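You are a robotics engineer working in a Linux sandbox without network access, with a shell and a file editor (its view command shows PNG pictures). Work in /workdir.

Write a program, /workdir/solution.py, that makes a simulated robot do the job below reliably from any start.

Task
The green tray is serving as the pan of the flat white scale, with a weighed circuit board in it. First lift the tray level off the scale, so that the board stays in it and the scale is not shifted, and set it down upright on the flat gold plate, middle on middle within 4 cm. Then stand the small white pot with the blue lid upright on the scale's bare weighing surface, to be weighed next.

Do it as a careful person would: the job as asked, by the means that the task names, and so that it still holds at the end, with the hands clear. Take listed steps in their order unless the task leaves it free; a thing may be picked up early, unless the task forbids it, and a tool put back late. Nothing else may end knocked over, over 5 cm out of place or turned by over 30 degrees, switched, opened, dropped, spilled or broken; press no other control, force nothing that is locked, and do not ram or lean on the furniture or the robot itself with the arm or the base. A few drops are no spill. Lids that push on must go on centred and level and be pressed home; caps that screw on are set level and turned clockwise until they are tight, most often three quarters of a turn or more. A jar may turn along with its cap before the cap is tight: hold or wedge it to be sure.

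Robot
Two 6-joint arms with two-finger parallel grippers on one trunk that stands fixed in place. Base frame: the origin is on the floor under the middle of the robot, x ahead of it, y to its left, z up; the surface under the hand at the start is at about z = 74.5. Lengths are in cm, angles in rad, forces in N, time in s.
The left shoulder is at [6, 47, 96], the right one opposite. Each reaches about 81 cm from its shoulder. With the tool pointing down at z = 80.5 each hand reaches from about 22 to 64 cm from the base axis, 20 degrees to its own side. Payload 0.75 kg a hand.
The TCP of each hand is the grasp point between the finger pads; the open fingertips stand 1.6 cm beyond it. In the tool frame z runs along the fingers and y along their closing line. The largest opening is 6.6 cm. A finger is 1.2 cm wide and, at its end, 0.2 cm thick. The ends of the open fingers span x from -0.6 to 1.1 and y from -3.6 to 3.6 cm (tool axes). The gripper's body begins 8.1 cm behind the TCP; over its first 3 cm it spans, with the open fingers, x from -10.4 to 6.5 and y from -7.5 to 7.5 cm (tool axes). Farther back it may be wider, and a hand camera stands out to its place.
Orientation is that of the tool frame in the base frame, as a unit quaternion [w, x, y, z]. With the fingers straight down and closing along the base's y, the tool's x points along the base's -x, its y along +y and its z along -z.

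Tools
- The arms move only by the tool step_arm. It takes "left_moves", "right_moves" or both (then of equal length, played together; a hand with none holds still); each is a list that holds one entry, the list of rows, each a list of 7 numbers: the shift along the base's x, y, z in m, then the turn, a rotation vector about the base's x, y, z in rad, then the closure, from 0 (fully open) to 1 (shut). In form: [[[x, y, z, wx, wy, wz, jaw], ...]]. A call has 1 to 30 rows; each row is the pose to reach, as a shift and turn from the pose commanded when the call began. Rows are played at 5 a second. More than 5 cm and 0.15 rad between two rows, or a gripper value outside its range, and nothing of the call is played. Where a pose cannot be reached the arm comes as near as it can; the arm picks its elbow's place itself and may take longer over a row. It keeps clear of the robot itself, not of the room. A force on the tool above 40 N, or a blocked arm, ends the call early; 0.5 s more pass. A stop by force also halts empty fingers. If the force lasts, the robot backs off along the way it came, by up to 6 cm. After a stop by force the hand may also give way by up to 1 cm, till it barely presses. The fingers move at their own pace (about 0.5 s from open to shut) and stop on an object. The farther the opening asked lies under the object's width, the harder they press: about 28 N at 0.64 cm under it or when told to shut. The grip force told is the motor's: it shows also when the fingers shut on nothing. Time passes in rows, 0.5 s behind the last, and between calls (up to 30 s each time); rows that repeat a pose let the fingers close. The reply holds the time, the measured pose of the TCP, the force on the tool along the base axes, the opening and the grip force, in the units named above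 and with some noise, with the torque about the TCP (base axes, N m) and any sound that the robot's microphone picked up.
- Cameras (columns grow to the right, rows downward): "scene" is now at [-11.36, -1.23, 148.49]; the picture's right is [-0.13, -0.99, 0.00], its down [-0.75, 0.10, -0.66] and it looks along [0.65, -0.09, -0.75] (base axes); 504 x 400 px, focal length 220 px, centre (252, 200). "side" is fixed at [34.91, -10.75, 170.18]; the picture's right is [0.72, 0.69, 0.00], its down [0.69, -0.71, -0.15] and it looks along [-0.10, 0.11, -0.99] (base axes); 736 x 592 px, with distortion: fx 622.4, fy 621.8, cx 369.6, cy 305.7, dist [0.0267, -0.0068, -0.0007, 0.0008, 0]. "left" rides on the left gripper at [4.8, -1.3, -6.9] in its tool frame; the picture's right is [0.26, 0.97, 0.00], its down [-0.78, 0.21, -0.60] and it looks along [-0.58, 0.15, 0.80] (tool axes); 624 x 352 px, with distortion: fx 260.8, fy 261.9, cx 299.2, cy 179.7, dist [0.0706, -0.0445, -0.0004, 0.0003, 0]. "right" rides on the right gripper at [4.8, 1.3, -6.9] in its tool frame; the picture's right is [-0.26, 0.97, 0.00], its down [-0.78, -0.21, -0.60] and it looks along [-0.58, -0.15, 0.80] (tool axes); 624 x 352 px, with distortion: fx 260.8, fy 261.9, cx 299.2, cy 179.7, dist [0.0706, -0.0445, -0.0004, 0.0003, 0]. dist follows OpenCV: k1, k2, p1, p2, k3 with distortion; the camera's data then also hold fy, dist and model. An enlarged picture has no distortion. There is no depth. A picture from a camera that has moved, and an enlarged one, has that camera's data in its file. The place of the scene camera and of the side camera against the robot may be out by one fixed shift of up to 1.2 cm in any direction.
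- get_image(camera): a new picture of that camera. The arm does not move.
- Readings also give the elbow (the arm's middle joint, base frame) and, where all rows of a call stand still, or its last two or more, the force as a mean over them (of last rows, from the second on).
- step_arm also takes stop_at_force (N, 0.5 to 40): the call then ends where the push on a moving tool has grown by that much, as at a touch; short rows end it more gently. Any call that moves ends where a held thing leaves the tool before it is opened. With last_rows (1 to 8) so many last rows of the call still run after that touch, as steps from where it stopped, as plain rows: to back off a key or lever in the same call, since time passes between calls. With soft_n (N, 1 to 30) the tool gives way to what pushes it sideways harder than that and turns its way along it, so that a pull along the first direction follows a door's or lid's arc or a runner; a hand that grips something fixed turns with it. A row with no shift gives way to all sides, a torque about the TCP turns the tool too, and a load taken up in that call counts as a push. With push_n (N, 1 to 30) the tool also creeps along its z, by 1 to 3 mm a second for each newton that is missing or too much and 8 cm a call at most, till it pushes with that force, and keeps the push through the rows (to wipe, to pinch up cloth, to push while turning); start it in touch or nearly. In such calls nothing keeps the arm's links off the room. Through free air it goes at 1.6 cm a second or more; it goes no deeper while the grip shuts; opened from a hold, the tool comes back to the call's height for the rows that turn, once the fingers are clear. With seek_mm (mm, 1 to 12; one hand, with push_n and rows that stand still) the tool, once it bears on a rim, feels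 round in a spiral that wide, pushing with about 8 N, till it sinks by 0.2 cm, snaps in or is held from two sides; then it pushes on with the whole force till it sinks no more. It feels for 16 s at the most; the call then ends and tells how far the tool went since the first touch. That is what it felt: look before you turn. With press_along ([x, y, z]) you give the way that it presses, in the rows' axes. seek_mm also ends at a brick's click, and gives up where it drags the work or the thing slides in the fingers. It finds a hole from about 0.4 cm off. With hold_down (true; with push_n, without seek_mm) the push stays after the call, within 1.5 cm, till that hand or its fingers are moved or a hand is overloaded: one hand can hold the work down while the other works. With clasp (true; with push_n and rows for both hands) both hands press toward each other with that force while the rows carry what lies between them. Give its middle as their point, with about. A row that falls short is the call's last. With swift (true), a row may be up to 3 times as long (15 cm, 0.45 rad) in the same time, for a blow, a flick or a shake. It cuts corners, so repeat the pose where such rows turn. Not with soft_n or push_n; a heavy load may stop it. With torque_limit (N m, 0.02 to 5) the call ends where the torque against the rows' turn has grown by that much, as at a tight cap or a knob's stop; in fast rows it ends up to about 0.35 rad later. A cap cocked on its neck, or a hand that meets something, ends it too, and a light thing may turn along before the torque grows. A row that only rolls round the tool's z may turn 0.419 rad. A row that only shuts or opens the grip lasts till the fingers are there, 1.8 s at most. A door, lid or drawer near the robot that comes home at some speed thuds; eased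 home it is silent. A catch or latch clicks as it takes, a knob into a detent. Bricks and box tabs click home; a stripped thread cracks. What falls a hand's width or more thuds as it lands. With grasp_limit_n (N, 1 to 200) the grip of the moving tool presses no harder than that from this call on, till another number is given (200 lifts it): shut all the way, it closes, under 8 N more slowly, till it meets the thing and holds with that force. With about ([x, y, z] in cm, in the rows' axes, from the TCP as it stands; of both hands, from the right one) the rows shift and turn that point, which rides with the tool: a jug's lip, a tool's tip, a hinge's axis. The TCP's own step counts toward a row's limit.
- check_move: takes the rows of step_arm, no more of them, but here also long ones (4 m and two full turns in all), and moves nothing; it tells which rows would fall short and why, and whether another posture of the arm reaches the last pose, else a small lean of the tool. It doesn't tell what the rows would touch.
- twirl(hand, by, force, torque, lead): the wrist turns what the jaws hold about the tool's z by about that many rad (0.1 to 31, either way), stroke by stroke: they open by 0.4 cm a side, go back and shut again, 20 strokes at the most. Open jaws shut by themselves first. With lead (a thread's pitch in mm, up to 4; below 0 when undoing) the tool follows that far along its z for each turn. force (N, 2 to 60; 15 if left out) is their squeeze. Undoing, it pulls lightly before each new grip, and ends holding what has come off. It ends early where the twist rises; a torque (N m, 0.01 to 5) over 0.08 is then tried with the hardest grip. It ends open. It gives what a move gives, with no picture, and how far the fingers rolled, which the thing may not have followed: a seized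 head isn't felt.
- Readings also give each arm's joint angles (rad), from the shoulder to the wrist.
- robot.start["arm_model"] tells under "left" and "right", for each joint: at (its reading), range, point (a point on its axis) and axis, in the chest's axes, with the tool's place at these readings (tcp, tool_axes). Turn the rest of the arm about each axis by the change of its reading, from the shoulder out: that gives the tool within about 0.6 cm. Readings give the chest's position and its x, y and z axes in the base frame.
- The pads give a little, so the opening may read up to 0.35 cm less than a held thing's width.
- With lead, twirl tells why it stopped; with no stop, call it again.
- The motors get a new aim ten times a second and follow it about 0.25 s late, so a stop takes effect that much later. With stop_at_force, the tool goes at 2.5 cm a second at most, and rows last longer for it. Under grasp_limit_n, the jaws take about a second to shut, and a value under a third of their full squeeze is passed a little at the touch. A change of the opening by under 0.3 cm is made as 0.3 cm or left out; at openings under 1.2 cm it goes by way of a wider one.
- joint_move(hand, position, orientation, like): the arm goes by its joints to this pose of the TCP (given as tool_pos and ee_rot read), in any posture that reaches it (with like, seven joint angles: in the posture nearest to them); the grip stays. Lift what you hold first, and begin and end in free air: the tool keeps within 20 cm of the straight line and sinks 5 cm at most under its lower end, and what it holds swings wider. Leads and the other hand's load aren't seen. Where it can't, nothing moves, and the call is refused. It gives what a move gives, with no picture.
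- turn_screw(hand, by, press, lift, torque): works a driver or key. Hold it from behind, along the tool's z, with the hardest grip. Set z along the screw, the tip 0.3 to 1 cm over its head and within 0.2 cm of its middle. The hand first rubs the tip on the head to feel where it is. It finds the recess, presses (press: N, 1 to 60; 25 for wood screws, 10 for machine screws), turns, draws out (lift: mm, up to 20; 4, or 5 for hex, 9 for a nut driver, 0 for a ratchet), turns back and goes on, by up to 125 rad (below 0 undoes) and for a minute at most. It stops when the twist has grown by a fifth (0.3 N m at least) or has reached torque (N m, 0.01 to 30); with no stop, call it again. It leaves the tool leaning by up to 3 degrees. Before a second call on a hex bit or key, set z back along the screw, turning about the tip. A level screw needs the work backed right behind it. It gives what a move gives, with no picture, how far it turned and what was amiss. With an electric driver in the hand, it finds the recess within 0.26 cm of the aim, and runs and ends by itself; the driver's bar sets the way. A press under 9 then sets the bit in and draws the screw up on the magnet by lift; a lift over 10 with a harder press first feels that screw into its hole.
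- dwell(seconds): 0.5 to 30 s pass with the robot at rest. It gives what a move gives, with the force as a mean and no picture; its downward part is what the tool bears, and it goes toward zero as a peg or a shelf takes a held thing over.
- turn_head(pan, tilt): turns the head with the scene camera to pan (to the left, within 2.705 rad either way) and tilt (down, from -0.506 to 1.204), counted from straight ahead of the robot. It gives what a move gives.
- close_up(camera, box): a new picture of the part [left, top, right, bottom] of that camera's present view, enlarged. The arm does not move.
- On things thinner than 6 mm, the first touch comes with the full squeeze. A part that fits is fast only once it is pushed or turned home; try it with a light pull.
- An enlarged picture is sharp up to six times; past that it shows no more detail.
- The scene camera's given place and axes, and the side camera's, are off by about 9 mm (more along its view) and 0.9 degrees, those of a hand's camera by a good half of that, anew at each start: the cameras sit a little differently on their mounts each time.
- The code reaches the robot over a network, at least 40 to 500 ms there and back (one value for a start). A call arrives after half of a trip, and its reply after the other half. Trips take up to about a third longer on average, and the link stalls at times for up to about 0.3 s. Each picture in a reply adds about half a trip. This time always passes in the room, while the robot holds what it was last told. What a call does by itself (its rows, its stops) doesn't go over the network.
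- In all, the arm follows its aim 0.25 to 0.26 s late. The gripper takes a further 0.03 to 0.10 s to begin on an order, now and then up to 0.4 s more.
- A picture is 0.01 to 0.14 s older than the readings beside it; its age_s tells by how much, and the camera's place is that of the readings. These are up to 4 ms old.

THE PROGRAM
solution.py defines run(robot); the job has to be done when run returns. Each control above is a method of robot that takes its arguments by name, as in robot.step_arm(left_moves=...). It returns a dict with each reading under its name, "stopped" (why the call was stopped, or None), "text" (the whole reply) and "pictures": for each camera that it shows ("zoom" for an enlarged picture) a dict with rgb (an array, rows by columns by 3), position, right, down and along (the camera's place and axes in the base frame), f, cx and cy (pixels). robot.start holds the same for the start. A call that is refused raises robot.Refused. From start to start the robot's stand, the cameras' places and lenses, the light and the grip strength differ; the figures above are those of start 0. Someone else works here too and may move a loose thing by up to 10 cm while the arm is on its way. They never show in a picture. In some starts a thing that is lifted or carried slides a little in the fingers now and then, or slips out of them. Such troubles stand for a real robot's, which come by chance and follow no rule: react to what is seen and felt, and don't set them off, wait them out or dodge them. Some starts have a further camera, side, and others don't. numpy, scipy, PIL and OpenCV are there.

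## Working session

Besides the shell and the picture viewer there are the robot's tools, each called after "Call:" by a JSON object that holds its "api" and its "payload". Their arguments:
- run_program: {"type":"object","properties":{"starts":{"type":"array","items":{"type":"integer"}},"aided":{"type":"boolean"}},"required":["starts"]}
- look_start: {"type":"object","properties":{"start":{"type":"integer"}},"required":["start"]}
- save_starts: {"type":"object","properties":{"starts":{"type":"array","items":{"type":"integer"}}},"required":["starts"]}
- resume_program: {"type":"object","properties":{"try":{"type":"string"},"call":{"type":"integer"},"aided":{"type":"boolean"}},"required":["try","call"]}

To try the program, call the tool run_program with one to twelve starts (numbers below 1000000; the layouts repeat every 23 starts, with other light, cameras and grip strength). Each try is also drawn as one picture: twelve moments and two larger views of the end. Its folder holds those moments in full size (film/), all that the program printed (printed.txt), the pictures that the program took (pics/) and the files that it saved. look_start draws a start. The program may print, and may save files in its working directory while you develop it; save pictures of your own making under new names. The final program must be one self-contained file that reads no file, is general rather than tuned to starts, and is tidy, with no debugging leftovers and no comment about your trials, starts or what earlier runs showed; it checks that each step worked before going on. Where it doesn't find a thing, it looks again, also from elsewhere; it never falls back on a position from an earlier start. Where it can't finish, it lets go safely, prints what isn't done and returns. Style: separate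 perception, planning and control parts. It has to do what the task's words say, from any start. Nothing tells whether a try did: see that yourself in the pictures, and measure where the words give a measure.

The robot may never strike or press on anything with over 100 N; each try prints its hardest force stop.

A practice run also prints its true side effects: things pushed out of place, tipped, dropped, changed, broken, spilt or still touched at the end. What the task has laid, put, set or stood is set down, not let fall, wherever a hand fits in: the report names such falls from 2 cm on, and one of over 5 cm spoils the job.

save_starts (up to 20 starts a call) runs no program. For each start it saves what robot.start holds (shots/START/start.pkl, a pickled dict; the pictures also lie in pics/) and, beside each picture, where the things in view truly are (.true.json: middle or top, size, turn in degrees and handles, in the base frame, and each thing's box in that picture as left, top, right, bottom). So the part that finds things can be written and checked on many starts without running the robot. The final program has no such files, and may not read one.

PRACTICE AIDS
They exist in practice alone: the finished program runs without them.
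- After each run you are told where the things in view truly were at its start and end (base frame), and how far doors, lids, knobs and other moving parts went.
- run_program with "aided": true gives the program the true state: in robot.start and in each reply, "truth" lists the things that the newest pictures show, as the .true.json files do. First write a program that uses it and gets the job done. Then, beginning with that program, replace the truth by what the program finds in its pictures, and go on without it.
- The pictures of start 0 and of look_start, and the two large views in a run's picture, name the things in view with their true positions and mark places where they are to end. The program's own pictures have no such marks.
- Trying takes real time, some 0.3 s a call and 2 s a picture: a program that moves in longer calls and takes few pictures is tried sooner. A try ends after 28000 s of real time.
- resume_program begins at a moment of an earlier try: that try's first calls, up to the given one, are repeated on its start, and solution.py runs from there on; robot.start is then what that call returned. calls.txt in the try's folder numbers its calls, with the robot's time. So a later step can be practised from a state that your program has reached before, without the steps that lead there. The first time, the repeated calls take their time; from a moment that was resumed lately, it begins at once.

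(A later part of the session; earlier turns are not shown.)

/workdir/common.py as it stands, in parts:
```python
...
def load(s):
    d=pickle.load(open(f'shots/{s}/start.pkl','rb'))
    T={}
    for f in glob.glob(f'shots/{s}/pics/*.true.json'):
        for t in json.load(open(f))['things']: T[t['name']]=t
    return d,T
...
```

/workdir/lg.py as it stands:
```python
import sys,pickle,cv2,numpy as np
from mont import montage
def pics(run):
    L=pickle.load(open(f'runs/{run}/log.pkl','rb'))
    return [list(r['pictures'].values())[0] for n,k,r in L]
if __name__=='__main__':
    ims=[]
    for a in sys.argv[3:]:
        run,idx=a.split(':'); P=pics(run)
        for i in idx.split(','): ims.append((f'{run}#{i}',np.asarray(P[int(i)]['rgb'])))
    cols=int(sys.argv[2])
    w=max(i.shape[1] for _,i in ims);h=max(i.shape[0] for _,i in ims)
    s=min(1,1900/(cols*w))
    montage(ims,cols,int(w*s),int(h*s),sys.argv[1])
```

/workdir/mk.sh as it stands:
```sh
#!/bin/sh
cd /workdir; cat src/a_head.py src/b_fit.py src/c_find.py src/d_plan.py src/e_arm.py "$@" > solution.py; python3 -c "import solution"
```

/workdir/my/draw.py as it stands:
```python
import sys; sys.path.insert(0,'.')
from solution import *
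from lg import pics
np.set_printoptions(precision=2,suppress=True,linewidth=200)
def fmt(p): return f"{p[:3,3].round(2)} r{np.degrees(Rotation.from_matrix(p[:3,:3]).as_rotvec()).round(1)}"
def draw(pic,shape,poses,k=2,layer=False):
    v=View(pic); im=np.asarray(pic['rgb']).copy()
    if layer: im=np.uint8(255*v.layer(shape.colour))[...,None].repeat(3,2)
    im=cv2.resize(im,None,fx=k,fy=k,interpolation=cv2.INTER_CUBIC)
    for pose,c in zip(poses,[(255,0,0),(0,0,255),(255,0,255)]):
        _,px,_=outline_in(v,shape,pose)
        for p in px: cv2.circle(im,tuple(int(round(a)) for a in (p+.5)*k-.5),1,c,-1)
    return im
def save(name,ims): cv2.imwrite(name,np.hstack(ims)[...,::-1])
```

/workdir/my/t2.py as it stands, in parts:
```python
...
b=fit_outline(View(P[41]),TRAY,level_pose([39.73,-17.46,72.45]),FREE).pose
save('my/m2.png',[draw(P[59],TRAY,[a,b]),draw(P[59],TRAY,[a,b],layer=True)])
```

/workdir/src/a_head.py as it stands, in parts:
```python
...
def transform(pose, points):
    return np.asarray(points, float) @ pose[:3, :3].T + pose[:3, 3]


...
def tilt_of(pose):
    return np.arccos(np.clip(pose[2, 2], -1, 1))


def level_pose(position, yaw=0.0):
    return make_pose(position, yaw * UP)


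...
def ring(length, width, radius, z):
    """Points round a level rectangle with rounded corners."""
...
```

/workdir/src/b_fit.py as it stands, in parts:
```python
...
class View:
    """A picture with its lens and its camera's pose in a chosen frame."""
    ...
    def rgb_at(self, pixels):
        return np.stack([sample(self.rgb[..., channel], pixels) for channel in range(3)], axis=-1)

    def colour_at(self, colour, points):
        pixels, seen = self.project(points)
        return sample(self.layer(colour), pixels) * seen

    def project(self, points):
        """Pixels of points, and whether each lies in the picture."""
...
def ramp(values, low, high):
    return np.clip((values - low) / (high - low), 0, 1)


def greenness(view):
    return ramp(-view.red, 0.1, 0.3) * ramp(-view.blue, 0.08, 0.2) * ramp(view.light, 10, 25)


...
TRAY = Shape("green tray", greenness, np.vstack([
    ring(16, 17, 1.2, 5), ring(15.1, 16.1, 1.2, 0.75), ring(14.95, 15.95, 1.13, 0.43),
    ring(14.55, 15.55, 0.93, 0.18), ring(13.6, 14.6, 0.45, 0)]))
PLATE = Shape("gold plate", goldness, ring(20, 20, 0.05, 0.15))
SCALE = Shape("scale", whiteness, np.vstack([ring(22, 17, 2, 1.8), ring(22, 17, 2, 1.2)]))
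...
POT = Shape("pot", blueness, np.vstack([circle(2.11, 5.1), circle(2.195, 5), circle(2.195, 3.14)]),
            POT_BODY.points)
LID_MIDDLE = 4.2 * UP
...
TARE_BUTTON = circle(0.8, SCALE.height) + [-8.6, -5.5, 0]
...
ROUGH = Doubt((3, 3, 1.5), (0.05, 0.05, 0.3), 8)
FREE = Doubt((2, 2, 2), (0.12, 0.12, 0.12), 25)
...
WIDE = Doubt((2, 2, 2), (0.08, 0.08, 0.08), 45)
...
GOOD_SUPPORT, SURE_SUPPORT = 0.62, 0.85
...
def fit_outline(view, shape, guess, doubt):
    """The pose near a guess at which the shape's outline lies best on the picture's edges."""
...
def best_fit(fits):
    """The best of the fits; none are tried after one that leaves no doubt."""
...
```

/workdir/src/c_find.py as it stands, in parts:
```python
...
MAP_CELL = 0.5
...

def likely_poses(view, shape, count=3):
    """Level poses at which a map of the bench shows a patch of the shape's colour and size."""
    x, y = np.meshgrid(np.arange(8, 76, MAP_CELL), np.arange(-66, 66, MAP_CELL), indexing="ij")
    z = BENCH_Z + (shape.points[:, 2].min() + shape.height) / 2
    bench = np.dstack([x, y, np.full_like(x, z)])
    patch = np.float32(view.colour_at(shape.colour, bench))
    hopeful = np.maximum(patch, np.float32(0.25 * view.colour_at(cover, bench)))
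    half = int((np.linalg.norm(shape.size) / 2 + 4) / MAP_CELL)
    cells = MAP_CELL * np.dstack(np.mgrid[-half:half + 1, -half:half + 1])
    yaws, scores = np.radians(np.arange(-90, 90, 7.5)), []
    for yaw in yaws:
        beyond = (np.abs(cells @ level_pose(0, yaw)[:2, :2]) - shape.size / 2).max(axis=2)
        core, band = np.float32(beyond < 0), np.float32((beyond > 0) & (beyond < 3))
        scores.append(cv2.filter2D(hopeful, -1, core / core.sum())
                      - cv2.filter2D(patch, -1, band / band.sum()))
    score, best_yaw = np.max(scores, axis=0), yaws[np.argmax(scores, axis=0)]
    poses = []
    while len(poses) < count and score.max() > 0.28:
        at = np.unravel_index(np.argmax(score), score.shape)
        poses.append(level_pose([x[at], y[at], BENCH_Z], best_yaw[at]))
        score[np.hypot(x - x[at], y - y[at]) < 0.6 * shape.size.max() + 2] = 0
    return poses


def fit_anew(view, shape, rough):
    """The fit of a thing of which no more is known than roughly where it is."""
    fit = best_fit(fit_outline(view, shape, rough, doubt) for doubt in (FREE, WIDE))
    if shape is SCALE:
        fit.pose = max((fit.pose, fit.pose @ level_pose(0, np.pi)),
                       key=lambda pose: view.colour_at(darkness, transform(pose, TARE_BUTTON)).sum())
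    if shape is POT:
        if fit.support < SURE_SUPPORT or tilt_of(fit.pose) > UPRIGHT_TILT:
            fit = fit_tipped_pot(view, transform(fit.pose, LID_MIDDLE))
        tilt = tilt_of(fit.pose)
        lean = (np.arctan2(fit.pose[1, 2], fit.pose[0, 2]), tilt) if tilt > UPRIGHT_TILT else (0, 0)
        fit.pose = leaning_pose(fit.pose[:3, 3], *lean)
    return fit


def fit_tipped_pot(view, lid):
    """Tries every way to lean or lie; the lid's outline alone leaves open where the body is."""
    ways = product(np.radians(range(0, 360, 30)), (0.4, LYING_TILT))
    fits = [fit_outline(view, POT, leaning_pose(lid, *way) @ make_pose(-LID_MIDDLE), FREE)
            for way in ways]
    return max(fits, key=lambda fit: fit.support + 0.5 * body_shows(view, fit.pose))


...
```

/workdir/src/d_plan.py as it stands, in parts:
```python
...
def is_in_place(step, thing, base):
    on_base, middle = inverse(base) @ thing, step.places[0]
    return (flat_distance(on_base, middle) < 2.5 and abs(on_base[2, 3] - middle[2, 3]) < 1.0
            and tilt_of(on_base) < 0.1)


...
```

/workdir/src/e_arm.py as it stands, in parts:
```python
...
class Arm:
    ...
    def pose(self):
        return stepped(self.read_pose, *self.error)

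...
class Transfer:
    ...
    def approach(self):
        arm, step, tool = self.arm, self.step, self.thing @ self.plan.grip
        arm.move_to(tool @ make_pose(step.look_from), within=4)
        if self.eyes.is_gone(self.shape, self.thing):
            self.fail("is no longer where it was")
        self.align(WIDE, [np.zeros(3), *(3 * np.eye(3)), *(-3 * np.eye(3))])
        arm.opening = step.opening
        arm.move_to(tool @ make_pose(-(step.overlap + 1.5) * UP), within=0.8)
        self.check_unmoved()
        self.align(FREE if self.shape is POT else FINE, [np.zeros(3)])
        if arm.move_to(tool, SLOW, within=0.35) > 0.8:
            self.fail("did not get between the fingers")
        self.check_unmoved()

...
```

View /workdir/my/m1.png

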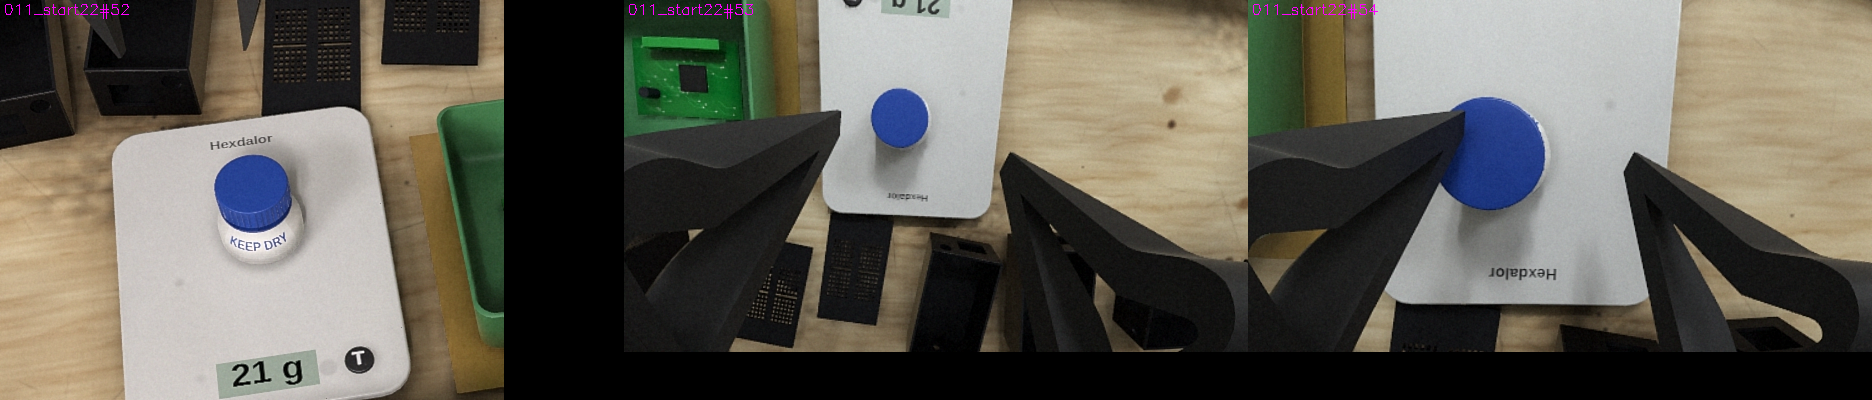

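```bash
cd /workdir && cat > my/t5.py <<'EOF'
import re,glob,numpy as np
np.set_printoptions(precision=2,suppress=True,linewidth=200)
for f in sorted(glob.glob('runs/0*/trace.txt')):
    T=open(f).read()
    if f<'runs/009': continue
    o=f.split('/')[1]
    for nm in('green tray','pot'):
        F=[(m[1],int(m[2]),np.array(m[3].split(),float),float(m[4])) for m in re.finditer(r'fit '+nm+r' (zoom|hand) #(\d+) \[(.*?)\] r\[.*?\] s(\S+)',T)]
        h=[k for k,x in enumerate(F) if x[0]=='hand']
        if not h: continue
        z=F[h[0]-1][2]; best={}
        for k in h:
            if F[k][1] not in best or F[k][3]>best[F[k][1]][3]: best[F[k][1]]=F[k]
        o+=' | '+' '.join(f'{x[2]-z}{x[3]}' for x in list(best.values())[:2 if nm!='pot' else 3])
    print(re.sub(' +',' ',o))
EOF
python3 my/t5.py
```

```text
009_start12 | [ 0.45 0.46 -0.96]1.0 [ 0.08 -0.19 0.12]0.93 | [-0.55 -0.37 -1.6 ]1.0 [0.52 0.01 0.27]1.0 [0.51 0.01 0.28]1.0
009_start19 | [ 1.47 0.48 -1.22]1.0 [0.03 0.41 0.04]1.0 | [ 0.72 1.95 -0.58]1.0 [0.25 0. 0.23]1.0 [0.24 0.02 0.24]1.0
009_start22 | [-0.2 0.19 -1.61]1.0 [0.06 0.12 0.09]1.0 | [ 0.35 2.33 -0.72]1.0 [-0.18 -0.3 -0.06]1.0 [-0.19 -0.32 -0.06]1.0
009_start23 | [1.01 2.62 1.38]1.0 [0.08 0.36 0.03]0.81 | [-0.19 0.63 0.91]1.0 [0.04 0.05 0.12]1.0 [0. 0.07 0.11]1.0
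009_start30 | [ 0.55 3.05 -0.46]1.0 [-0.05 0.13 0.04]0.94 | [-1.75 -1.13 0.6 ]1.0 [0.26 0.1 0.11]1.0 [0.25 0.11 0.11]1.0
009_start31 | [-2.37 -0.19 -0.33]0.96 [ 0.11 -0.13 0.12]1.0 | [-1.78 -0.56 0.01]1.0 [-0.12 -0.12 0.15]1.0 [-0.13 -0.1 0.16]0.99
010_start24 | [ 1.23 0.34 -0.43]1.0 [ 0.07 -0.37 0.05]1.0 [ 0.06 -0.37 0.11]1.0
010_start25 | [0.01 0. 0. ]0.0 [0.01 0. 0. ]0.0 | [-0.87 -0.18 -0.1 ]1.0 [0.29 0.06 0.04]1.0 [0.3 0.04 0.05]1.0
010_start26 | [-1.61 -1.57 -1.85]1.0 [0.07 0.19 0.21]0.98 | [-1.83 1.08 -1.37]1.0 [ 0.35 -0.09 0.16]1.0 [ 0.35 -0.09 0.15]1.0
010_start32 | [ 0.17 -1.11 -0.04]1.0 [-0.36 0.18 -0.4 ]0.99 [-0.38 0.2 -0.4 ]1.0
010_start33 | [ 1.14 -0.29 0.06]1.0 [0.04 0.24 0.07]1.0 | [0.16 0.35 0.73]1.0 [0.03 0.04 0.1 ]0.99 [-0.01 0.05 0.09]1.0
011_start22 | [-0.22 0.2 -1.61]1.0 [0.06 0.1 0.09]1.0 | [ 0.31 2.35 -0.72]1.0 [-0.17 -0.37 -0.04]1.0 [-0.16 -0.36 -0.05]1.0
011_start23 | [1.04 2.7 1.38]0.99 [-0.23 0.3 -0.37]0.68 | [-0.01 0.8 1.06]1.0 [0.01 0.1 0. ]1.0 [-0.01 0.12 -0.01]1.0
011_start24 | [ 1.18 0.34 -0.98]0.98 [-0.05 0.02 0.19]0.98 | [0.52 0.07 0.16]1.0 [ 0.09 -0.08 0.17]1.0 [ 0.04 -0.07 0.18]1.0
011_start25 | [-0.44 0.77 -0.35]1.0 [ 0.05 -0.02 0.07]1.0 | [-0.84 -0.16 -0.08]1.0 [ 0.2 0.11 -0.02]1.0 [0.23 0.13 0.01]1.0
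011_start32 | [ 0.15 0.92 -1.62]0.99 [0.08 0.22 0.25]1.0 | [-0.25 0.12 0.17]1.0 [-0.01 -0.11 0.05]1.0 [-0.01 -0.13 0.07]1.0
011_start33 | [ 1.17 -0.3 0.08]1.0 [0.01 0.22 0.03]1.0 | [0.16 0.38 0.71]1.0 [0.06 0.02 0.09]1.0 [0.04 0.05 0.09]1.0
```

```bash
cd /workdir && python3 - <<'EOF'
import re
def sub(f,a,b):
    s=open(f).read(); assert s.count(a)==1,(f,a); open(f,'w').write(s.replace(a,b))
sub('src/b_fit.py','''    return ramp(-view.red, 0.1, 0.3) * ramp(-view.blue, 0.08, 0.2) * ramp(view.light, 10, 25)
''','''    return (ramp(-view.red, 0, 0.15) * ramp(-view.blue, 0.08, 0.2)
            * ramp(-view.red - view.blue, 0.3, 0.55) * ramp(view.light, 10, 25))
''')
sub('src/c_find.py','''        scores.append(cv2.filter2D(hopeful, -1, core / core.sum())
                      - cv2.filter2D(patch, -1, band / band.sum()))
''','''        shown, hoped = (cv2.filter2D(layer, -1, core / core.sum()) for layer in (patch, hopeful))
        scores.append(np.minimum(hoped, 2 * shown) - 2 * cv2.filter2D(patch, -1, band / band.sum()))
''')
sub('src/c_find.py','score.max() > 0.28','score.max() > 0.1')
sub('src/c_find.py','''        fit.pose = max((fit.pose, fit.pose @ level_pose(0, np.pi)),
                       key=lambda pose: view.colour_at(darkness, transform(pose, TARE_BUTTON)).sum())
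''','''        ways = fit.pose, fit.pose @ level_pose(0, np.pi)
        buttons = [view.colour_at(darkness, transform(way, TARE_BUTTON)).sum() for way in ways]
        fit.pose = ways[np.argmax(buttons)]
''')
sub('src/c_find.py','''            fit = fit_tipped_pot(view, transform(fit.pose, LID_MIDDLE))
''','''            tipped = fit_tipped_pot(view, transform(fit.pose, LID_MIDDLE))
            fit = tipped if tipped.matched > SURE_SUPPORT else fit
''')
sub('src/d_plan.py','abs(on_base[2, 3] - middle[2, 3]) < 1.0','abs(on_base[2, 3] - middle[2, 3]) < 2.0')
sub('src/e_arm.py','within=0.35) > 0.8:','within=0.35) > 1.1:')
EOF
./mk.sh; cat > my/t6.py <<'EOF'
from draw import *
import glob,pickle,solution,collections
from common import load
N={'green parts tray':(TRAY,[0,0]),'build plate':(PLATE,[2,0]),'parcel desiccant pot':(POT,[0,0]),'parts scale':(SCALE,[0,0])}
C=collections.Counter()
def test(tag,pic,T):
    v=View(pic)
    for n,(sh,off) in N.items():
        if n not in T: continue
        P=likely_poses(v,sh); t=np.array(T[n]['centre'][:2])+off
        d=[np.linalg.norm(p[:2,3]-t) for p in P]
        k=int(np.argmin(d)) if d and min(d)<5 else -1
        C[(sh.name,'side' if v.dist.any() else 'scene',k)]+=1
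        if k<0 or (k>0 and sh is POT): print(tag,sh.name,v.dist.any(),t,T[n].get('tilt'),[p[:2,3] for p in P])
for s in range(0,40):
    d,T=load(s)
    for c in('scene','side'): test(s,d['pictures'][c],T)
for f in sorted(glob.glob('runs/011*/log.pkl')):
    T={};seen=set()
    for i,(n,k,r) in enumerate(pickle.load(open(f,'rb'))):
        T.update({x['name']:x for x in r.get('truth') or []})
        if n=='get_image' and k['camera'] in('scene','side'):
            p=r['pictures'][k['camera']]; key=(str(p['along'].round(1)),str([np.round(T[n]['centre']) for n in N if n in T]))
            if key not in seen: seen.add(key); test(f'{f[5:16]}#{i}',p,T)
for k in sorted(C): print(k,C[k])
EOF
python3 my/t6.py | sed 's/array//g' | cut -c1-150 | tail -70
```

```text
0 green tray False [42.  5.] 0 [([47. ,  5.5])]
1 green tray False [42. 10.] 0 [([48., 11.])]
3 scale False [40.  5.] 0 [([75.5,  2. ]), ([34.5,  4. ]), ([ 75.5, -48. ])]
4 green tray False [42. 10.] 0 [([48.5, 10. ])]
5 scale False [35.  5.] 0 [([20.,  5.]), ([60.5,  3.5]), ([75.5,  1. ])]
6 green tray False [42.  5.] 0 [([48.,  5.])]
8 green tray False [37.  5.] 0 [([44.5,  6.5])]
9 green tray False [42. 10.] 0 [([47.5, 10.5])]
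11 green tray False [37.  5.] 0 [([43. ,  5.5])]
12 green tray False [37.  5.] 0 [([42.,  6.])]
14 green tray False [37.  5.] 0 [([42.5,  6.5])]
17 green tray False [37.  5.] 0 [([42.,  4.])]
18 green tray False [37.  5.] 0 [([42.5,  5. ])]
20 green tray False [37.  5.] 0 [([42. ,  5.5])]
22 green tray False [37.  5.] 0 [([42.,  4.])]
23 green tray True [42.  5.] 0 [([48.5,  2.5])]
25 green tray False [37.  5.] 0 [([42.5,  5.5])]
26 green tray False [42.  5.] 0 [([49. ,  4.5])]
26 scale True [40.  5.] 0 [([71.,  3.]), ([14., 42.]), ([27.5,  6. ])]
27 green tray False [42. 10.] 0 [([47.5,  9.5])]
28 green tray False [37.  5.] 0 [([42.5,  6. ])]
29 green tray False [42.  5.] 0 [([47.5,  6. ])]
31 green tray False [37.  5.] 0 [([43.5,  6. ])]
32 green tray False [42. 10.] 0 [([48., 11.])]
34 gold plate True [ 34. -16.] 1 [([ 28.5, -17. ])]
38 green tray False [37.  5.] 0 [([42.5,  3. ])]
011_start22#0 green tray False [37.  5.] 0 [([42.,  4.])]
011_start23#40 pot False [35.7 17. ] 97 [([ 16.5, -66. ]), ([ 54.5, -55. ]), ([35.5, 14. ])]
011_start23#48 pot False [35.7 17. ] 97 [([ 55., -55.]), ([36., 14.]), ([ 69.5, -42. ])]
011_start23#85 pot False [35.7 17. ] 97 [([ 57.5, -56. ]), ([36., 14.]), ([ 53. , -54.5])]
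011_start23#121 pot False [35.7 17. ] 97 [([ 58., -57.]), ([36., 14.]), ([ 53., -55.])]
011_start23#142 pot False [35.7 17. ] 97 [([ 16.5, -66. ]), ([ 53. , -60.5]), ([ 59. , -54.5])]
011_start23#149 green tray True [ 39.5 -15. ] 1 [([ 43., -19.])]
011_start23#163 pot False [35.7 17. ] 97 [([ 56.5, -55. ]), ([ 16.5, -66. ]), ([36., 14.])]
011_start24#38 pot False [39.7 28. ] 97 [([ 56. , -54.5]), ([41., 28.]), ([ 72., -37.])]
011_start25#0 green tray False [37.  5.] 0 [([42. ,  5.5])]
011_start32#0 green tray False [42. 10.] 0 [([48., 11.])]
011_start32#39 pot False [27.5 54.2] 97 [([ 55. , -53.5]), ([ 62., -55.]), ([30. , 53.5])]
011_start32#60 pot False [27.5 54.2] 97 [([ 56.5, -51.5]), ([ 54.5, -59.5]), ([ 72.5, -38.5])]
011_start32#104 pot True [27.5 54.2] 97 []
('gold plate', 'scene', 0) 69
('gold plate', 'side', -1) 1
('gold plate', 'side', 0) 41
('green tray', 'scene', -1) 24
('green tray', 'scene', 0) 45
('green tray', 'side', -1) 2
('green tray', 'side', 0) 40
('pot', 'scene', -1) 2
('pot', 'scene', 0) 60
('pot', 'scene', 1) 4
('pot', 'scene', 2) 3
('pot', 'side', -1) 1
('pot', 'side', 0) 41
('scale', 'scene', -1) 2
('scale', 'scene', 0) 46
('scale', 'scene', 1) 21
('scale', 'side', -1) 1
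('scale', 'side', 0) 24
('scale', 'side', 1) 16
('scale', 'side', 2) 1
```

```bash
cd /workdir && sed -i 's/ - 2 \* cv2.filter2D(patch, -1, band/ - cv2.filter2D(patch, -1, band/; s/def likely_poses(view, shape, count=3)/def likely_poses(view, shape, count=5)/' src/c_find.py && ./mk.sh && python3 my/t6.py | sed 's/array//g' | cut -c1-170 | tail -70
```

```text
0 green tray False [42.  5.] 0 [([47. ,  5.5]), ([56., 14.]), ([34.5,  5.5]), ([55.5, -3.5])]
1 green tray False [42. 10.] 0 [([48., 11.]), ([57. , 19.5]), ([35.5, 11. ])]
1 scale True [40. 10.] 0 [([30., 11.]), ([69.5,  9. ]), ([16. , 47.5]), ([14.5, 10. ]), ([16.5, 64.5])]
3 scale False [40.  5.] 0 [([75.5,  2. ]), ([34.5,  4. ]), ([31.5, 55.5]), ([ 75.5, -47.5]), ([ 51., -33.])]
4 green tray False [42. 10.] 0 [([48.5, 10. ]), ([57.5, 18.5]), ([36., 10.]), ([57.5,  1.5])]
6 green tray False [42.  5.] 0 [([48.,  5.]), ([35.5,  5. ]), ([56.5, 14. ])]
8 green tray False [37.  5.] 0 [([44.5,  6.5]), ([32. ,  6.5]), ([53. , 15.5])]
9 green tray False [42. 10.] 0 [([47.5, 10.5]), ([57. , 18.5]), ([35., 10.]), ([56. ,  1.5])]
10 scale True [35.  5.] 0 [([26.5,  6.5]), ([ 8., 39.]), ([ 8. , 23.5])]
11 green tray False [37.  5.] 0 [([43. ,  5.5]), ([30.5,  5.5]), ([52., 14.])]
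12 green tray False [37.  5.] 0 [([42.,  6.]), ([29.5,  5.5]), ([51. , 14.5])]
14 green tray False [37.  5.] 0 [([42.5,  6.5]), ([30. ,  6.5]), ([51.5, 15. ])]
16 scale True [35.  5.] 0 [([  8., -26.]), ([26.5,  5.5]), ([ 8. , 43.5]), ([ 8., 16.]), ([ 23., -23.])]
17 green tray False [37.  5.] 0 [([42.,  4.]), ([29.5,  4. ]), ([51. , 12.5])]
18 green tray False [37.  5.] 0 [([42.5,  5. ]), ([30. ,  4.5]), ([51., 14.])]
18 scale True [35.  5.] 0 [([74.5,  3. ]), ([29.,  5.]), ([19.5, 17. ]), ([60., -2.]), ([18.5, 35. ])]
22 green tray False [37.  5.] 0 [([42.,  4.]), ([29.5,  4. ]), ([51. , 12.5])]
23 green tray True [42.  5.] 0 [([48.5,  2.5]), ([36.5,  5. ]), ([57. , 11.5]), ([56.5, -7. ])]
24 pot True [37. 28.] 0 [([ 58.5, -52. ]), ([37. , 28.5]), ([ 61., -48.])]
25 green tray False [37.  5.] 0 [([42. ,  5.5]), ([51., 14.]), ([29.5,  5. ])]
26 green tray False [42.  5.] 0 [([49. ,  4.5]), ([36.5,  4.5]), ([58., 13.])]
26 scale True [40.  5.] 0 [([71.,  3.]), ([14., 42.]), ([25.5,  6.5]), ([14.5, 26.5]), ([ 15., -33.])]
27 green tray False [42. 10.] 0 [([47.5,  9.5]), ([56. , 18.5]), ([35. ,  9.5]), ([56. ,  0.5])]
28 green tray False [37.  5.] 0 [([42.,  6.]), ([52., 13.]), ([29.5,  5.5]), ([51. , -2.5])]
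29 green tray False [42.  5.] 0 [([47.5,  6. ]), ([56.5, 14.5]), ([35.,  6.])]
31 green tray False [37.  5.] 0 [([43.5,  6. ]), ([31.,  6.]), ([52., 15.])]
32 green tray False [42. 10.] 0 [([48., 11.]), ([35.5, 11. ]), ([57. , 19.5]), ([56.5,  2. ])]
38 green tray False [37.  5.] 0 [([42.5,  3. ]), ([30.,  3.]), ([51.5, 11.5])]
011_start22#0 green tray False [37.  5.] 0 [([42.,  4.]), ([29.5,  4. ]), ([51. , 12.5])]
011_start23#40 pot False [35.7 17. ] 97 [([ 54.5, -55. ]), ([ 16.5, -66. ]), ([35.5, 14. ]), ([ 69.5, -42. ]), ([ 52.5, -59.5])]
011_start23#48 pot False [35.7 17. ] 97 [([ 55., -55.]), ([36., 14.]), ([ 69.5, -42. ]), ([ 53., -62.]), ([ 50., -54.])]
011_start23#85 pot False [35.7 17. ] 97 [([ 57., -56.]), ([ 52.5, -54.5]), ([36., 14.]), ([ 59.5, -60. ]), ([ 69.5, -42. ])]
011_start23#121 pot False [35.7 17. ] 97 [([ 57.5, -56.5]), ([ 53., -55.]), ([36., 14.]), ([ 69.5, -42. ]), ([ 60. , -60.5])]
011_start23#142 pot False [35.7 17. ] 97 [([ 16.5, -66. ]), ([ 53. , -60.5]), ([ 58.5, -55. ]), ([35.5, 14. ]), ([ 69.5, -42.5])]
011_start23#149 pot True [35.7 17. ] 97 [([ 55.5, -59.5]), ([37.5, 16. ]), ([ 60., -58.]), ([ 59.5, -52.5]), ([ 54.5, -52.5])]
011_start23#163 pot False [35.7 17. ] 97 [([ 56.5, -55. ]), ([ 16.5, -66. ]), ([36., 14.]), ([ 55. , -62.5]), ([ 69.5, -42.5])]
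011_start24#38 pot False [39.7 28. ] 97 [([ 56., -54.]), ([ 72.5, -36.5]), ([41., 28.]), ([ 54.5, -49.5]), ([ 57.5, -58.5])]
011_start25#0 green tray False [37.  5.] 0 [([42. ,  5.5]), ([51., 14.]), ([29.5,  5.5])]
011_start32#0 green tray False [42. 10.] 0 [([48., 11.]), ([35.5, 11. ]), ([57. , 19.5])]
011_start32#39 pot False [27.5 54.2] 97 [([ 55. , -53.5]), ([ 62., -55.]), ([30., 53.]), ([ 73., -38.]), ([ 54.5, -48.5])]
011_start32#56 pot False [27.5 54.2] 97 [([ 73. , -38.5]), ([30. , 53.5])]
011_start32#60 pot False [27.5 54.2] 97 [([ 56.5, -51.5]), ([ 54.5, -59.5]), ([ 72.5, -38.5]), ([ 59. , -55.5]), ([ 18., -66.])]
011_start32#104 pot True [27.5 54.2] 97 []
('gold plate', 'scene', 0) 69
('gold plate', 'side', 0) 42
('green tray', 'scene', -1) 23
('green tray', 'scene', 0) 46
('green tray', 'side', -1) 1
('green tray', 'side', 0) 41
('pot', 'scene', -1) 1
('pot', 'scene', 0) 59
('pot', 'scene', 1) 2
('pot', 'scene', 2) 6
('pot', 'scene', 3) 1
('pot', 'side', -1) 1
('pot', 'side', 0) 39
('pot', 'side', 1) 2
('scale', 'scene', -1) 1
('scale', 'scene', 0) 47
('scale', 'scene', 1) 21
('scale', 'side', -1) 5
('scale', 'side', 0) 19
('scale', 'side', 1) 15
('scale', 'side', 2) 1
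('scale', 'side', 3) 1
('scale', 'side', 4) 1
```

```bash
cd /workdir && ls runs/*/log.pkl | wc -l; cat > my/t7.py <<'EOF'
from draw import *
import glob,pickle,solution,collections,time
N={'green parts tray':(TRAY,[0,0]),'build plate':(PLATE,[2,0]),'parcel desiccant pot':(POT,[0,0]),'parts scale':(SCALE,[0,0])}
C=collections.defaultdict(list)
def test(tag,pic,T):
    v=View(pic)
    for n,(sh,off) in N.items():
        if n not in T or (sh is SCALE and T['green parts tray']['centre'][1]>-5): continue
        t0=time.time()
        F=sorted([fit_outline(v,sh,p,ROUGH) for p in likely_poses(v,sh)],key=lambda f:-f.matched); t=np.array(T[n]['centre'][:2])+off
        d=[np.linalg.norm(f.pose[:2,3]-t) for f in F]
        k=int(np.argmax(np.array(d)<5)) if d and min(d)<5 else -1
        C[(sh.name,'side' if v.dist.any() else 'scene',k)].append((F[k].matched,d[k],time.time()-t0) if k>=0 else (0,0,0))
        if k: print(tag,sh.name,v.dist.any(),t,T[n].get('tilt'),[(f.pose[:2,3],round(f.matched,2)) for f in F])
for f in sorted(glob.glob('runs/0*/log.pkl')):
    T={};seen=set()
    for i,e in enumerate(pickle.load(open(f,'rb'))):
        if not (isinstance(e,tuple) and len(e)==3): continue
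        n,k,r=e
        T.update({x['name']:x for x in r.get('truth') or []})
        if n=='get_image' and k['camera'] in('scene','side') and 'green parts tray' in T:
            p=r['pictures'][k['camera']]; key=(str(p['along'].round(1)),str([np.round(T[n]['centre']) for n in N if n in T]))
            if key not in seen: seen.add(key); test(f'{f[5:16]}#{i}',p,T)
for k in sorted(C): print(k,len(C[k]),np.min(C[k],0),np.max(C[k],0))
EOF
python3 my/t7.py | sed 's/array//g; s/np.float64//g' | cut -c1-200 | tail -40
```

```text
45
007_start6/#20 green tray False [ 39.3 -13.2] 1 [(([ 45.94, -14.24]), (0.68)), (([ 53.51, -14.23]), (0.26)), (([ 46.51, -23.3 ]), (0.15))]
010_start25#14 pot False [30.9 19.8] 97 [(([ 54.94, -54.28]), (0.77)), (([29.44, 19.87]), (0.7)), (([ 66.98, -41.06]), (0.56)), (([ 49.8 , -61.44]), (0.42)), (([ 53.99, -59.21]), (0.27))]
010_start26#43 pot False [43.6 19.2] 96 [(([ 72.11, -44.1 ]), (0.71)), (([ 19.45, -68.3 ]), (0.45)), (([44.33, 19.2 ]), (0.4)), (([ 54.87, -56.6 ]), (0.38)), (([ 52.43, -61.4 ]), (0.13))]
011_start23#40 pot False [35.7 17. ] 97 [(([ 17.79, -67.41]), (0.53)), (([ 54.33, -55.13]), (0.42)), (([34.94, 14.37]), (0.4)), (([ 69.5, -42. ]), (0.0)), (([ 52.5, -59.5]), (0.0))]
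011_start23#48 pot False [35.7 17. ] 97 [(([ 55.04, -55.01]), (0.75)), (([ 53.99, -54.13]), (0.74)), (([34.89, 14.56]), (0.42)), (([ 53.94, -63.03]), (0.23)), (([ 69.72, -41.39]), (0.16))]
011_start23#85 pot False [35.7 17. ] 97 [(([ 58.42, -57.85]), (0.54)), (([ 57.07, -56.61]), (0.49)), (([ 53.12, -54.05]), (0.43)), (([34.9 , 14.55]), (0.43)), (([ 69.61, -41.64]), (0.07))]
011_start23#121 pot False [35.7 17. ] 97 [(([ 58.55, -58.13]), (0.56)), (([ 57.22, -56.91]), (0.5)), (([ 53.28, -54.26]), (0.43)), (([34.9 , 14.56]), (0.42)), (([ 70.5 , -41.32]), (0.13))]
011_start23#142 pot False [35.7 17. ] 97 [(([ 68.78, -41.73]), (0.72)), (([ 52.66, -61.03]), (0.57)), (([ 17.29, -67.09]), (0.52)), (([ 57.29, -54.85]), (0.45)), (([34.89, 14.28]), (0.43))]
011_start23#149 green tray True [ 39.5 -15. ] 1 [(([ 43.36, -19.22]), (0.12)), (([37.66, -8.16]), (0.06)), (([ 52.21, -24.74]), (0.02)), (([49.22, -8.68]), (0.02))]
011_start23#163 pot False [35.7 17. ] 97 [(([ 56.78, -55.05]), (0.91)), (([ 17.9 , -67.37]), (0.56)), (([35.1 , 14.41]), (0.43)), (([ 55.2 , -63.34]), (0.19)), (([ 69.38, -42.36]), (0.06))]
011_start24#38 pot False [39.7 28. ] 97 [(([ 71.48, -37.37]), (0.67)), (([ 54.8 , -52.21]), (0.67)), (([ 56.82, -55.51]), (0.67)), (([ 55.9 , -54.68]), (0.67)), (([39.86, 28.18]), (0.44))]
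011_start25#40 pot False [30.1 19. ] 97 [(([ 54.92, -54.03]), (0.75)), (([28.48, 18.88]), (0.72)), (([ 49.5 , -61.37]), (0.51)), (([ 67.4 , -41.19]), (0.42)), (([ 54.  , -61.94]), (0.28))]
011_start32#39 pot False [27.5 54.2] 97 [(([ 72.97, -36.97]), (0.67)), (([ 54.07, -51.69]), (0.64)), (([ 54.85, -54.1 ]), (0.6)), (([28.81, 53.58]), (0.4)), (([ 62.31, -55.85]), (0.27))]
011_start32#56 pot False [27.5 54.2] 97 [(([ 71.92, -38.74]), (0.42)), (([29.  , 53.89]), (0.38))]
011_start32#60 pot False [27.5 54.2] 97 [(([ 57.16, -51.86]), (0.96)), (([ 56.12, -51.09]), (0.86)), (([ 18.94, -68.11]), (0.49)), (([ 72.37, -37.57]), (0.4)), (([ 55.04, -60.56]), (0.21))]
011_start32#104 pot True [27.5 54.2] 97 []
('gold plate', 'scene', 0) 121 [0.34 0.05 0.21] [0.93 3.83 0.35]
('gold plate', 'side', 0) 2 [0.34 1.03 0.27] [0.39 2.82 0.32]
('green tray', 'scene', -1) 1 [0 0 0] [0 0 0]
('green tray', 'scene', 0) 120 [0.64 0.43 0.21] [1.   4.81 0.31]
('green tray', 'side', -1) 1 [0 0 0] [0 0 0]
('green tray', 'side', 0) 1 [0.81 1.1  0.21] [0.81 1.1  0.21]
('pot', 'scene', -1) 1 [0 0 0] [0 0 0]
('pot', 'scene', 0) 108 [1.   0.63 0.28] [1.   4.2  0.38]
('pot', 'scene', 1) 3 [0.38 1.46 0.23] [0.72 1.63 0.34]
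('pot', 'scene', 2) 4 [0.4  0.73 0.31] [0.43 2.74 0.34]
('pot', 'scene', 3) 3 [0.4  1.45 0.3 ] [0.43 2.58 0.34]
('pot', 'scene', 4) 2 [0.43 0.24 0.3 ] [0.44 2.83 0.35]
('pot', 'side', -1) 1 [0 0 0] [0 0 0]
('pot', 'side', 0) 1 [0.54 1.36 0.35] [0.54 1.36 0.35]
('scale', 'scene', 0) 89 [0.83 0.25 0.25] [1.   2.08 0.35]
('scale', 'side', 0) 2 [0.97 1.41 0.3 ] [1.   1.41 0.31]
```

```bash
cd /workdir && cat > my/t8.py <<'EOF'
from draw import *
ims=[]
for run,i in (('007_start6',20),('011_start22',0),('011_start23',149)):
    v=View(pics(run)[i]); shape=TRAY
    x, y = np.meshgrid(np.arange(8, 76, MAP_CELL), np.arange(-40, 30, MAP_CELL), indexing="ij")
    bench = np.dstack([x, y, np.full_like(x, 77)])
    px,_=v.project(bench); rgb=np.uint8(v.rgb_at(px)); p=np.uint8(255*v.colour_at(greenness,bench))[...,None].repeat(3,2)
    im=cv2.resize(np.vstack([rgb,p]),None,fx=4,fy=4,interpolation=cv2.INTER_NEAREST)
    q=likely_poses(v,TRAY)[0]; print(fmt(q))
    c=transform(q,ring(16,17,.1,0)); cv2.polylines(im,[np.int32(np.c_[c[:,1]+40,c[:,0]-8]*8)],True,(255,0,0))
    ims.append(im)
save('my/m2.png',ims)
EOF
python3 my/t8.py
```

```text
[ 43.  -15.   74.5] r[0. 0. 0.]
[42.   4.  74.5] r[0. 0. 0.]
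[ 43.  -18.5  74.5] r[  0.   0. -90.]
```

View /workdir/my/m2.png

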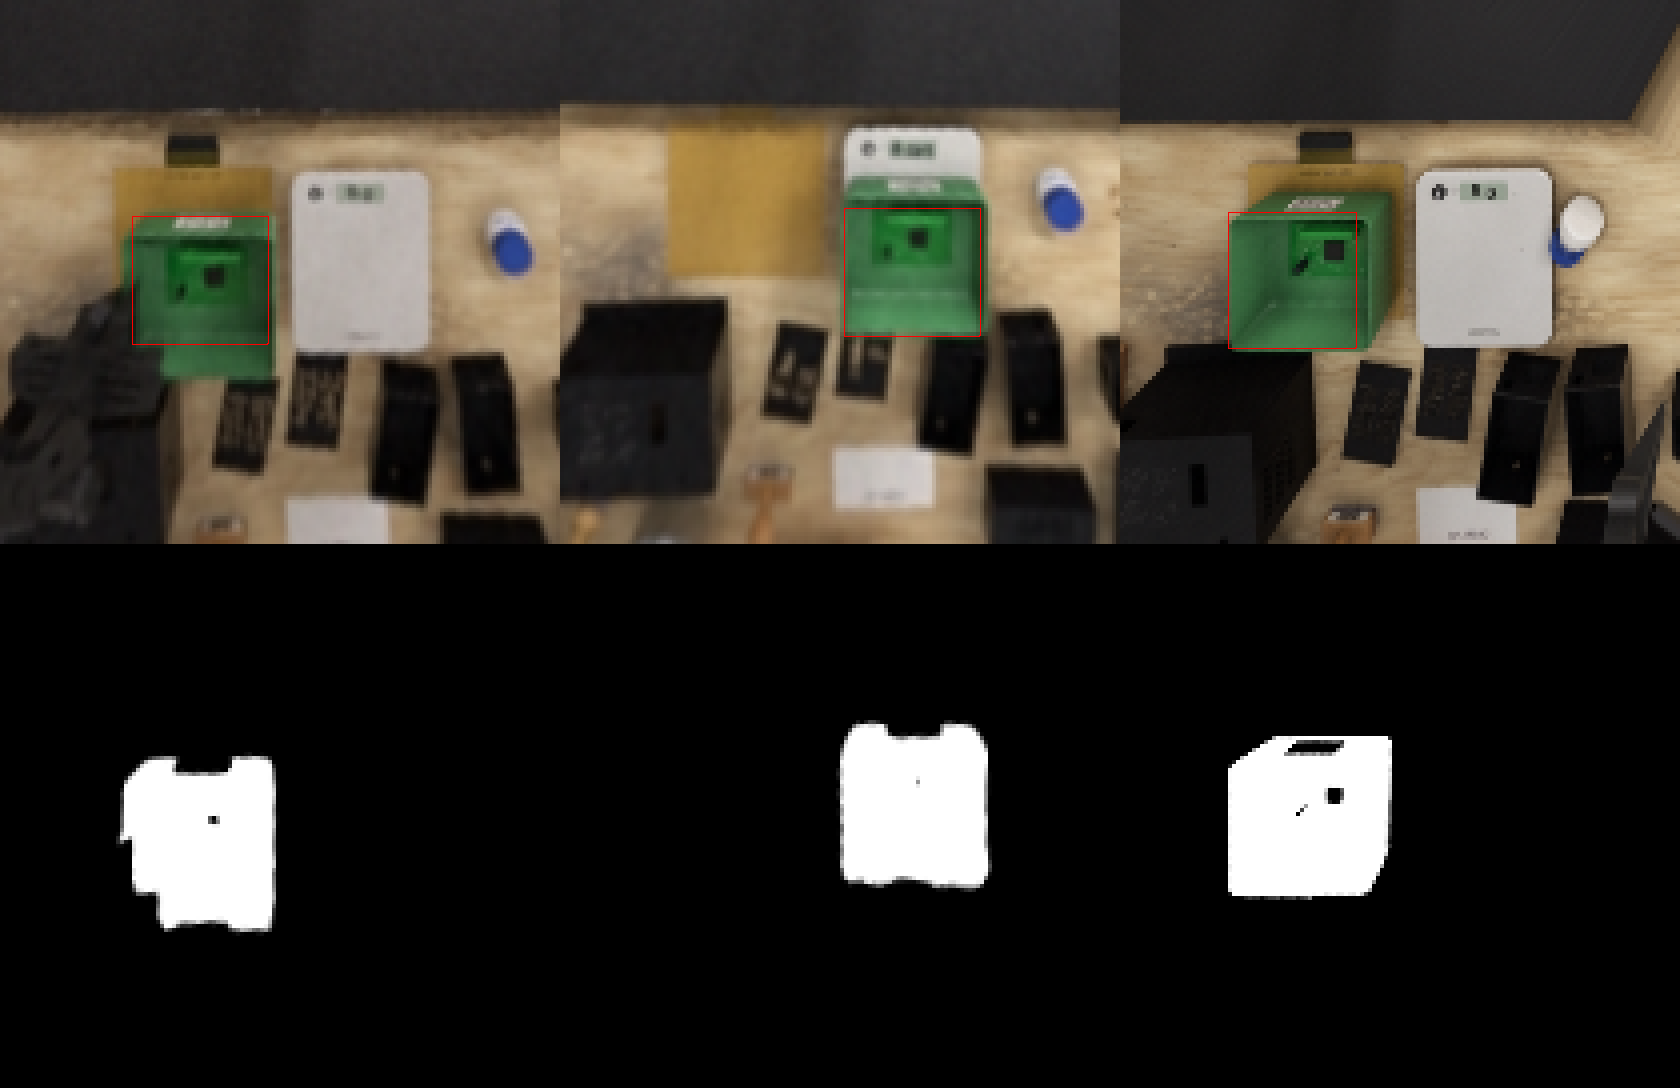

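```bash
cd /workdir && cat > my/t9.py <<'EOF'
from draw import *
import glob,re,os,pickle
for f in sorted(glob.glob('runs/0*/log.pkl')):
    run=f.split('/')[1]
    if run<'009': continue
    T=open(f'runs/{run}/trace.txt').read(); P=pics(run); o=run;last=None
    for i,p,r,s in re.findall(r'fit green tray zoom #(\d+) \[(.*?)\] r\[(.*?)\] s(\S+) h0.00',T):
        p=np.array(p.split(),float)
        if last is not None and np.linalg.norm(p-last)<1: continue
        last=p; v=View(P[int(i)]); yaw=np.radians(float(r.split()[2]))
        for q in(0,1):
            g=level_pose(p+[.5,.3,0],yaw+q*np.pi/2)
            ft=best_fit(fit_outline(v,TRAY,g,d) for d in(FREE,WIDE)); o+=f' s{ft.support:.2f} t{np.degrees(tilt_of(ft.pose)):.1f} z{ft.pose[2,3]-p[2]:.1f}'+(' |' if q else ',')
    print(o)
EOF
python3 my/t9.py
```

```text
009_start12 s0.98 t0.8 z0.0, s0.76 t11.1 z2.7 | s1.00 t0.8 z0.0, s0.77 t11.7 z2.6 |
009_start19 s0.98 t0.5 z0.0, s0.73 t11.1 z2.7 |
009_start22 s0.98 t0.5 z0.0, s0.75 t11.0 z2.8 | s1.00 t1.2 z0.0, s0.77 t11.8 z2.6 |
009_start23 s0.99 t0.9 z0.0, s0.79 t11.2 z3.2 | s1.00 t1.2 z0.0, s0.78 t11.6 z2.9 |
009_start30 s0.99 t0.5 z0.0, s0.77 t10.5 z2.6 | s0.98 t1.1 z0.0, s0.78 t11.8 z3.0 |
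009_start31 s0.98 t0.6 z0.0, s0.74 t10.7 z2.8 | s1.00 t0.7 z0.0, s0.77 t11.5 z2.7 |
010_start24
010_start25 s0.98 t0.3 z0.0, s0.73 t11.2 z2.9 |
010_start26 s0.99 t0.5 z0.0, s0.76 t10.1 z3.0 | s1.00 t0.7 z0.0, s0.78 t10.6 z2.8 |
010_start32
010_start33 s0.99 t1.0 z0.0, s0.73 t11.8 z2.9 | s1.00 t0.8 z0.0, s0.73 t12.2 z2.7 |
011_start22 s0.98 t0.5 z0.0, s0.75 t11.0 z2.8 | s1.00 t1.2 z0.0, s0.77 t11.7 z2.6 |
011_start23 s0.99 t0.9 z0.0, s0.79 t11.2 z3.1 | s1.00 t1.1 z0.0, s0.79 t11.7 z2.9 | s0.89 t1.1 z0.0, s0.68 t10.2 z2.9 | s0.97 t0.5 z0.1, s0.76 t10.8 z2.9 |
011_start24 s0.96 t0.3 z0.0, s0.75 t10.1 z2.7 |
011_start25 s0.98 t0.3 z0.0, s0.73 t11.2 z2.8 | s1.00 t0.8 z0.0, s0.77 t11.9 z2.6 |
011_start32 s0.98 t0.2 z0.0, s0.75 t9.7 z2.4 | s0.98 t0.7 z0.0, s0.74 t11.0 z2.9 |
011_start33 s0.99 t1.0 z0.0, s0.73 t11.8 z2.9 | s0.98 t1.0 z-0.0, s0.76 t11.8 z2.9 | s0.96 t0.5 z0.1, s0.73 t12.1 z2.7 |
```

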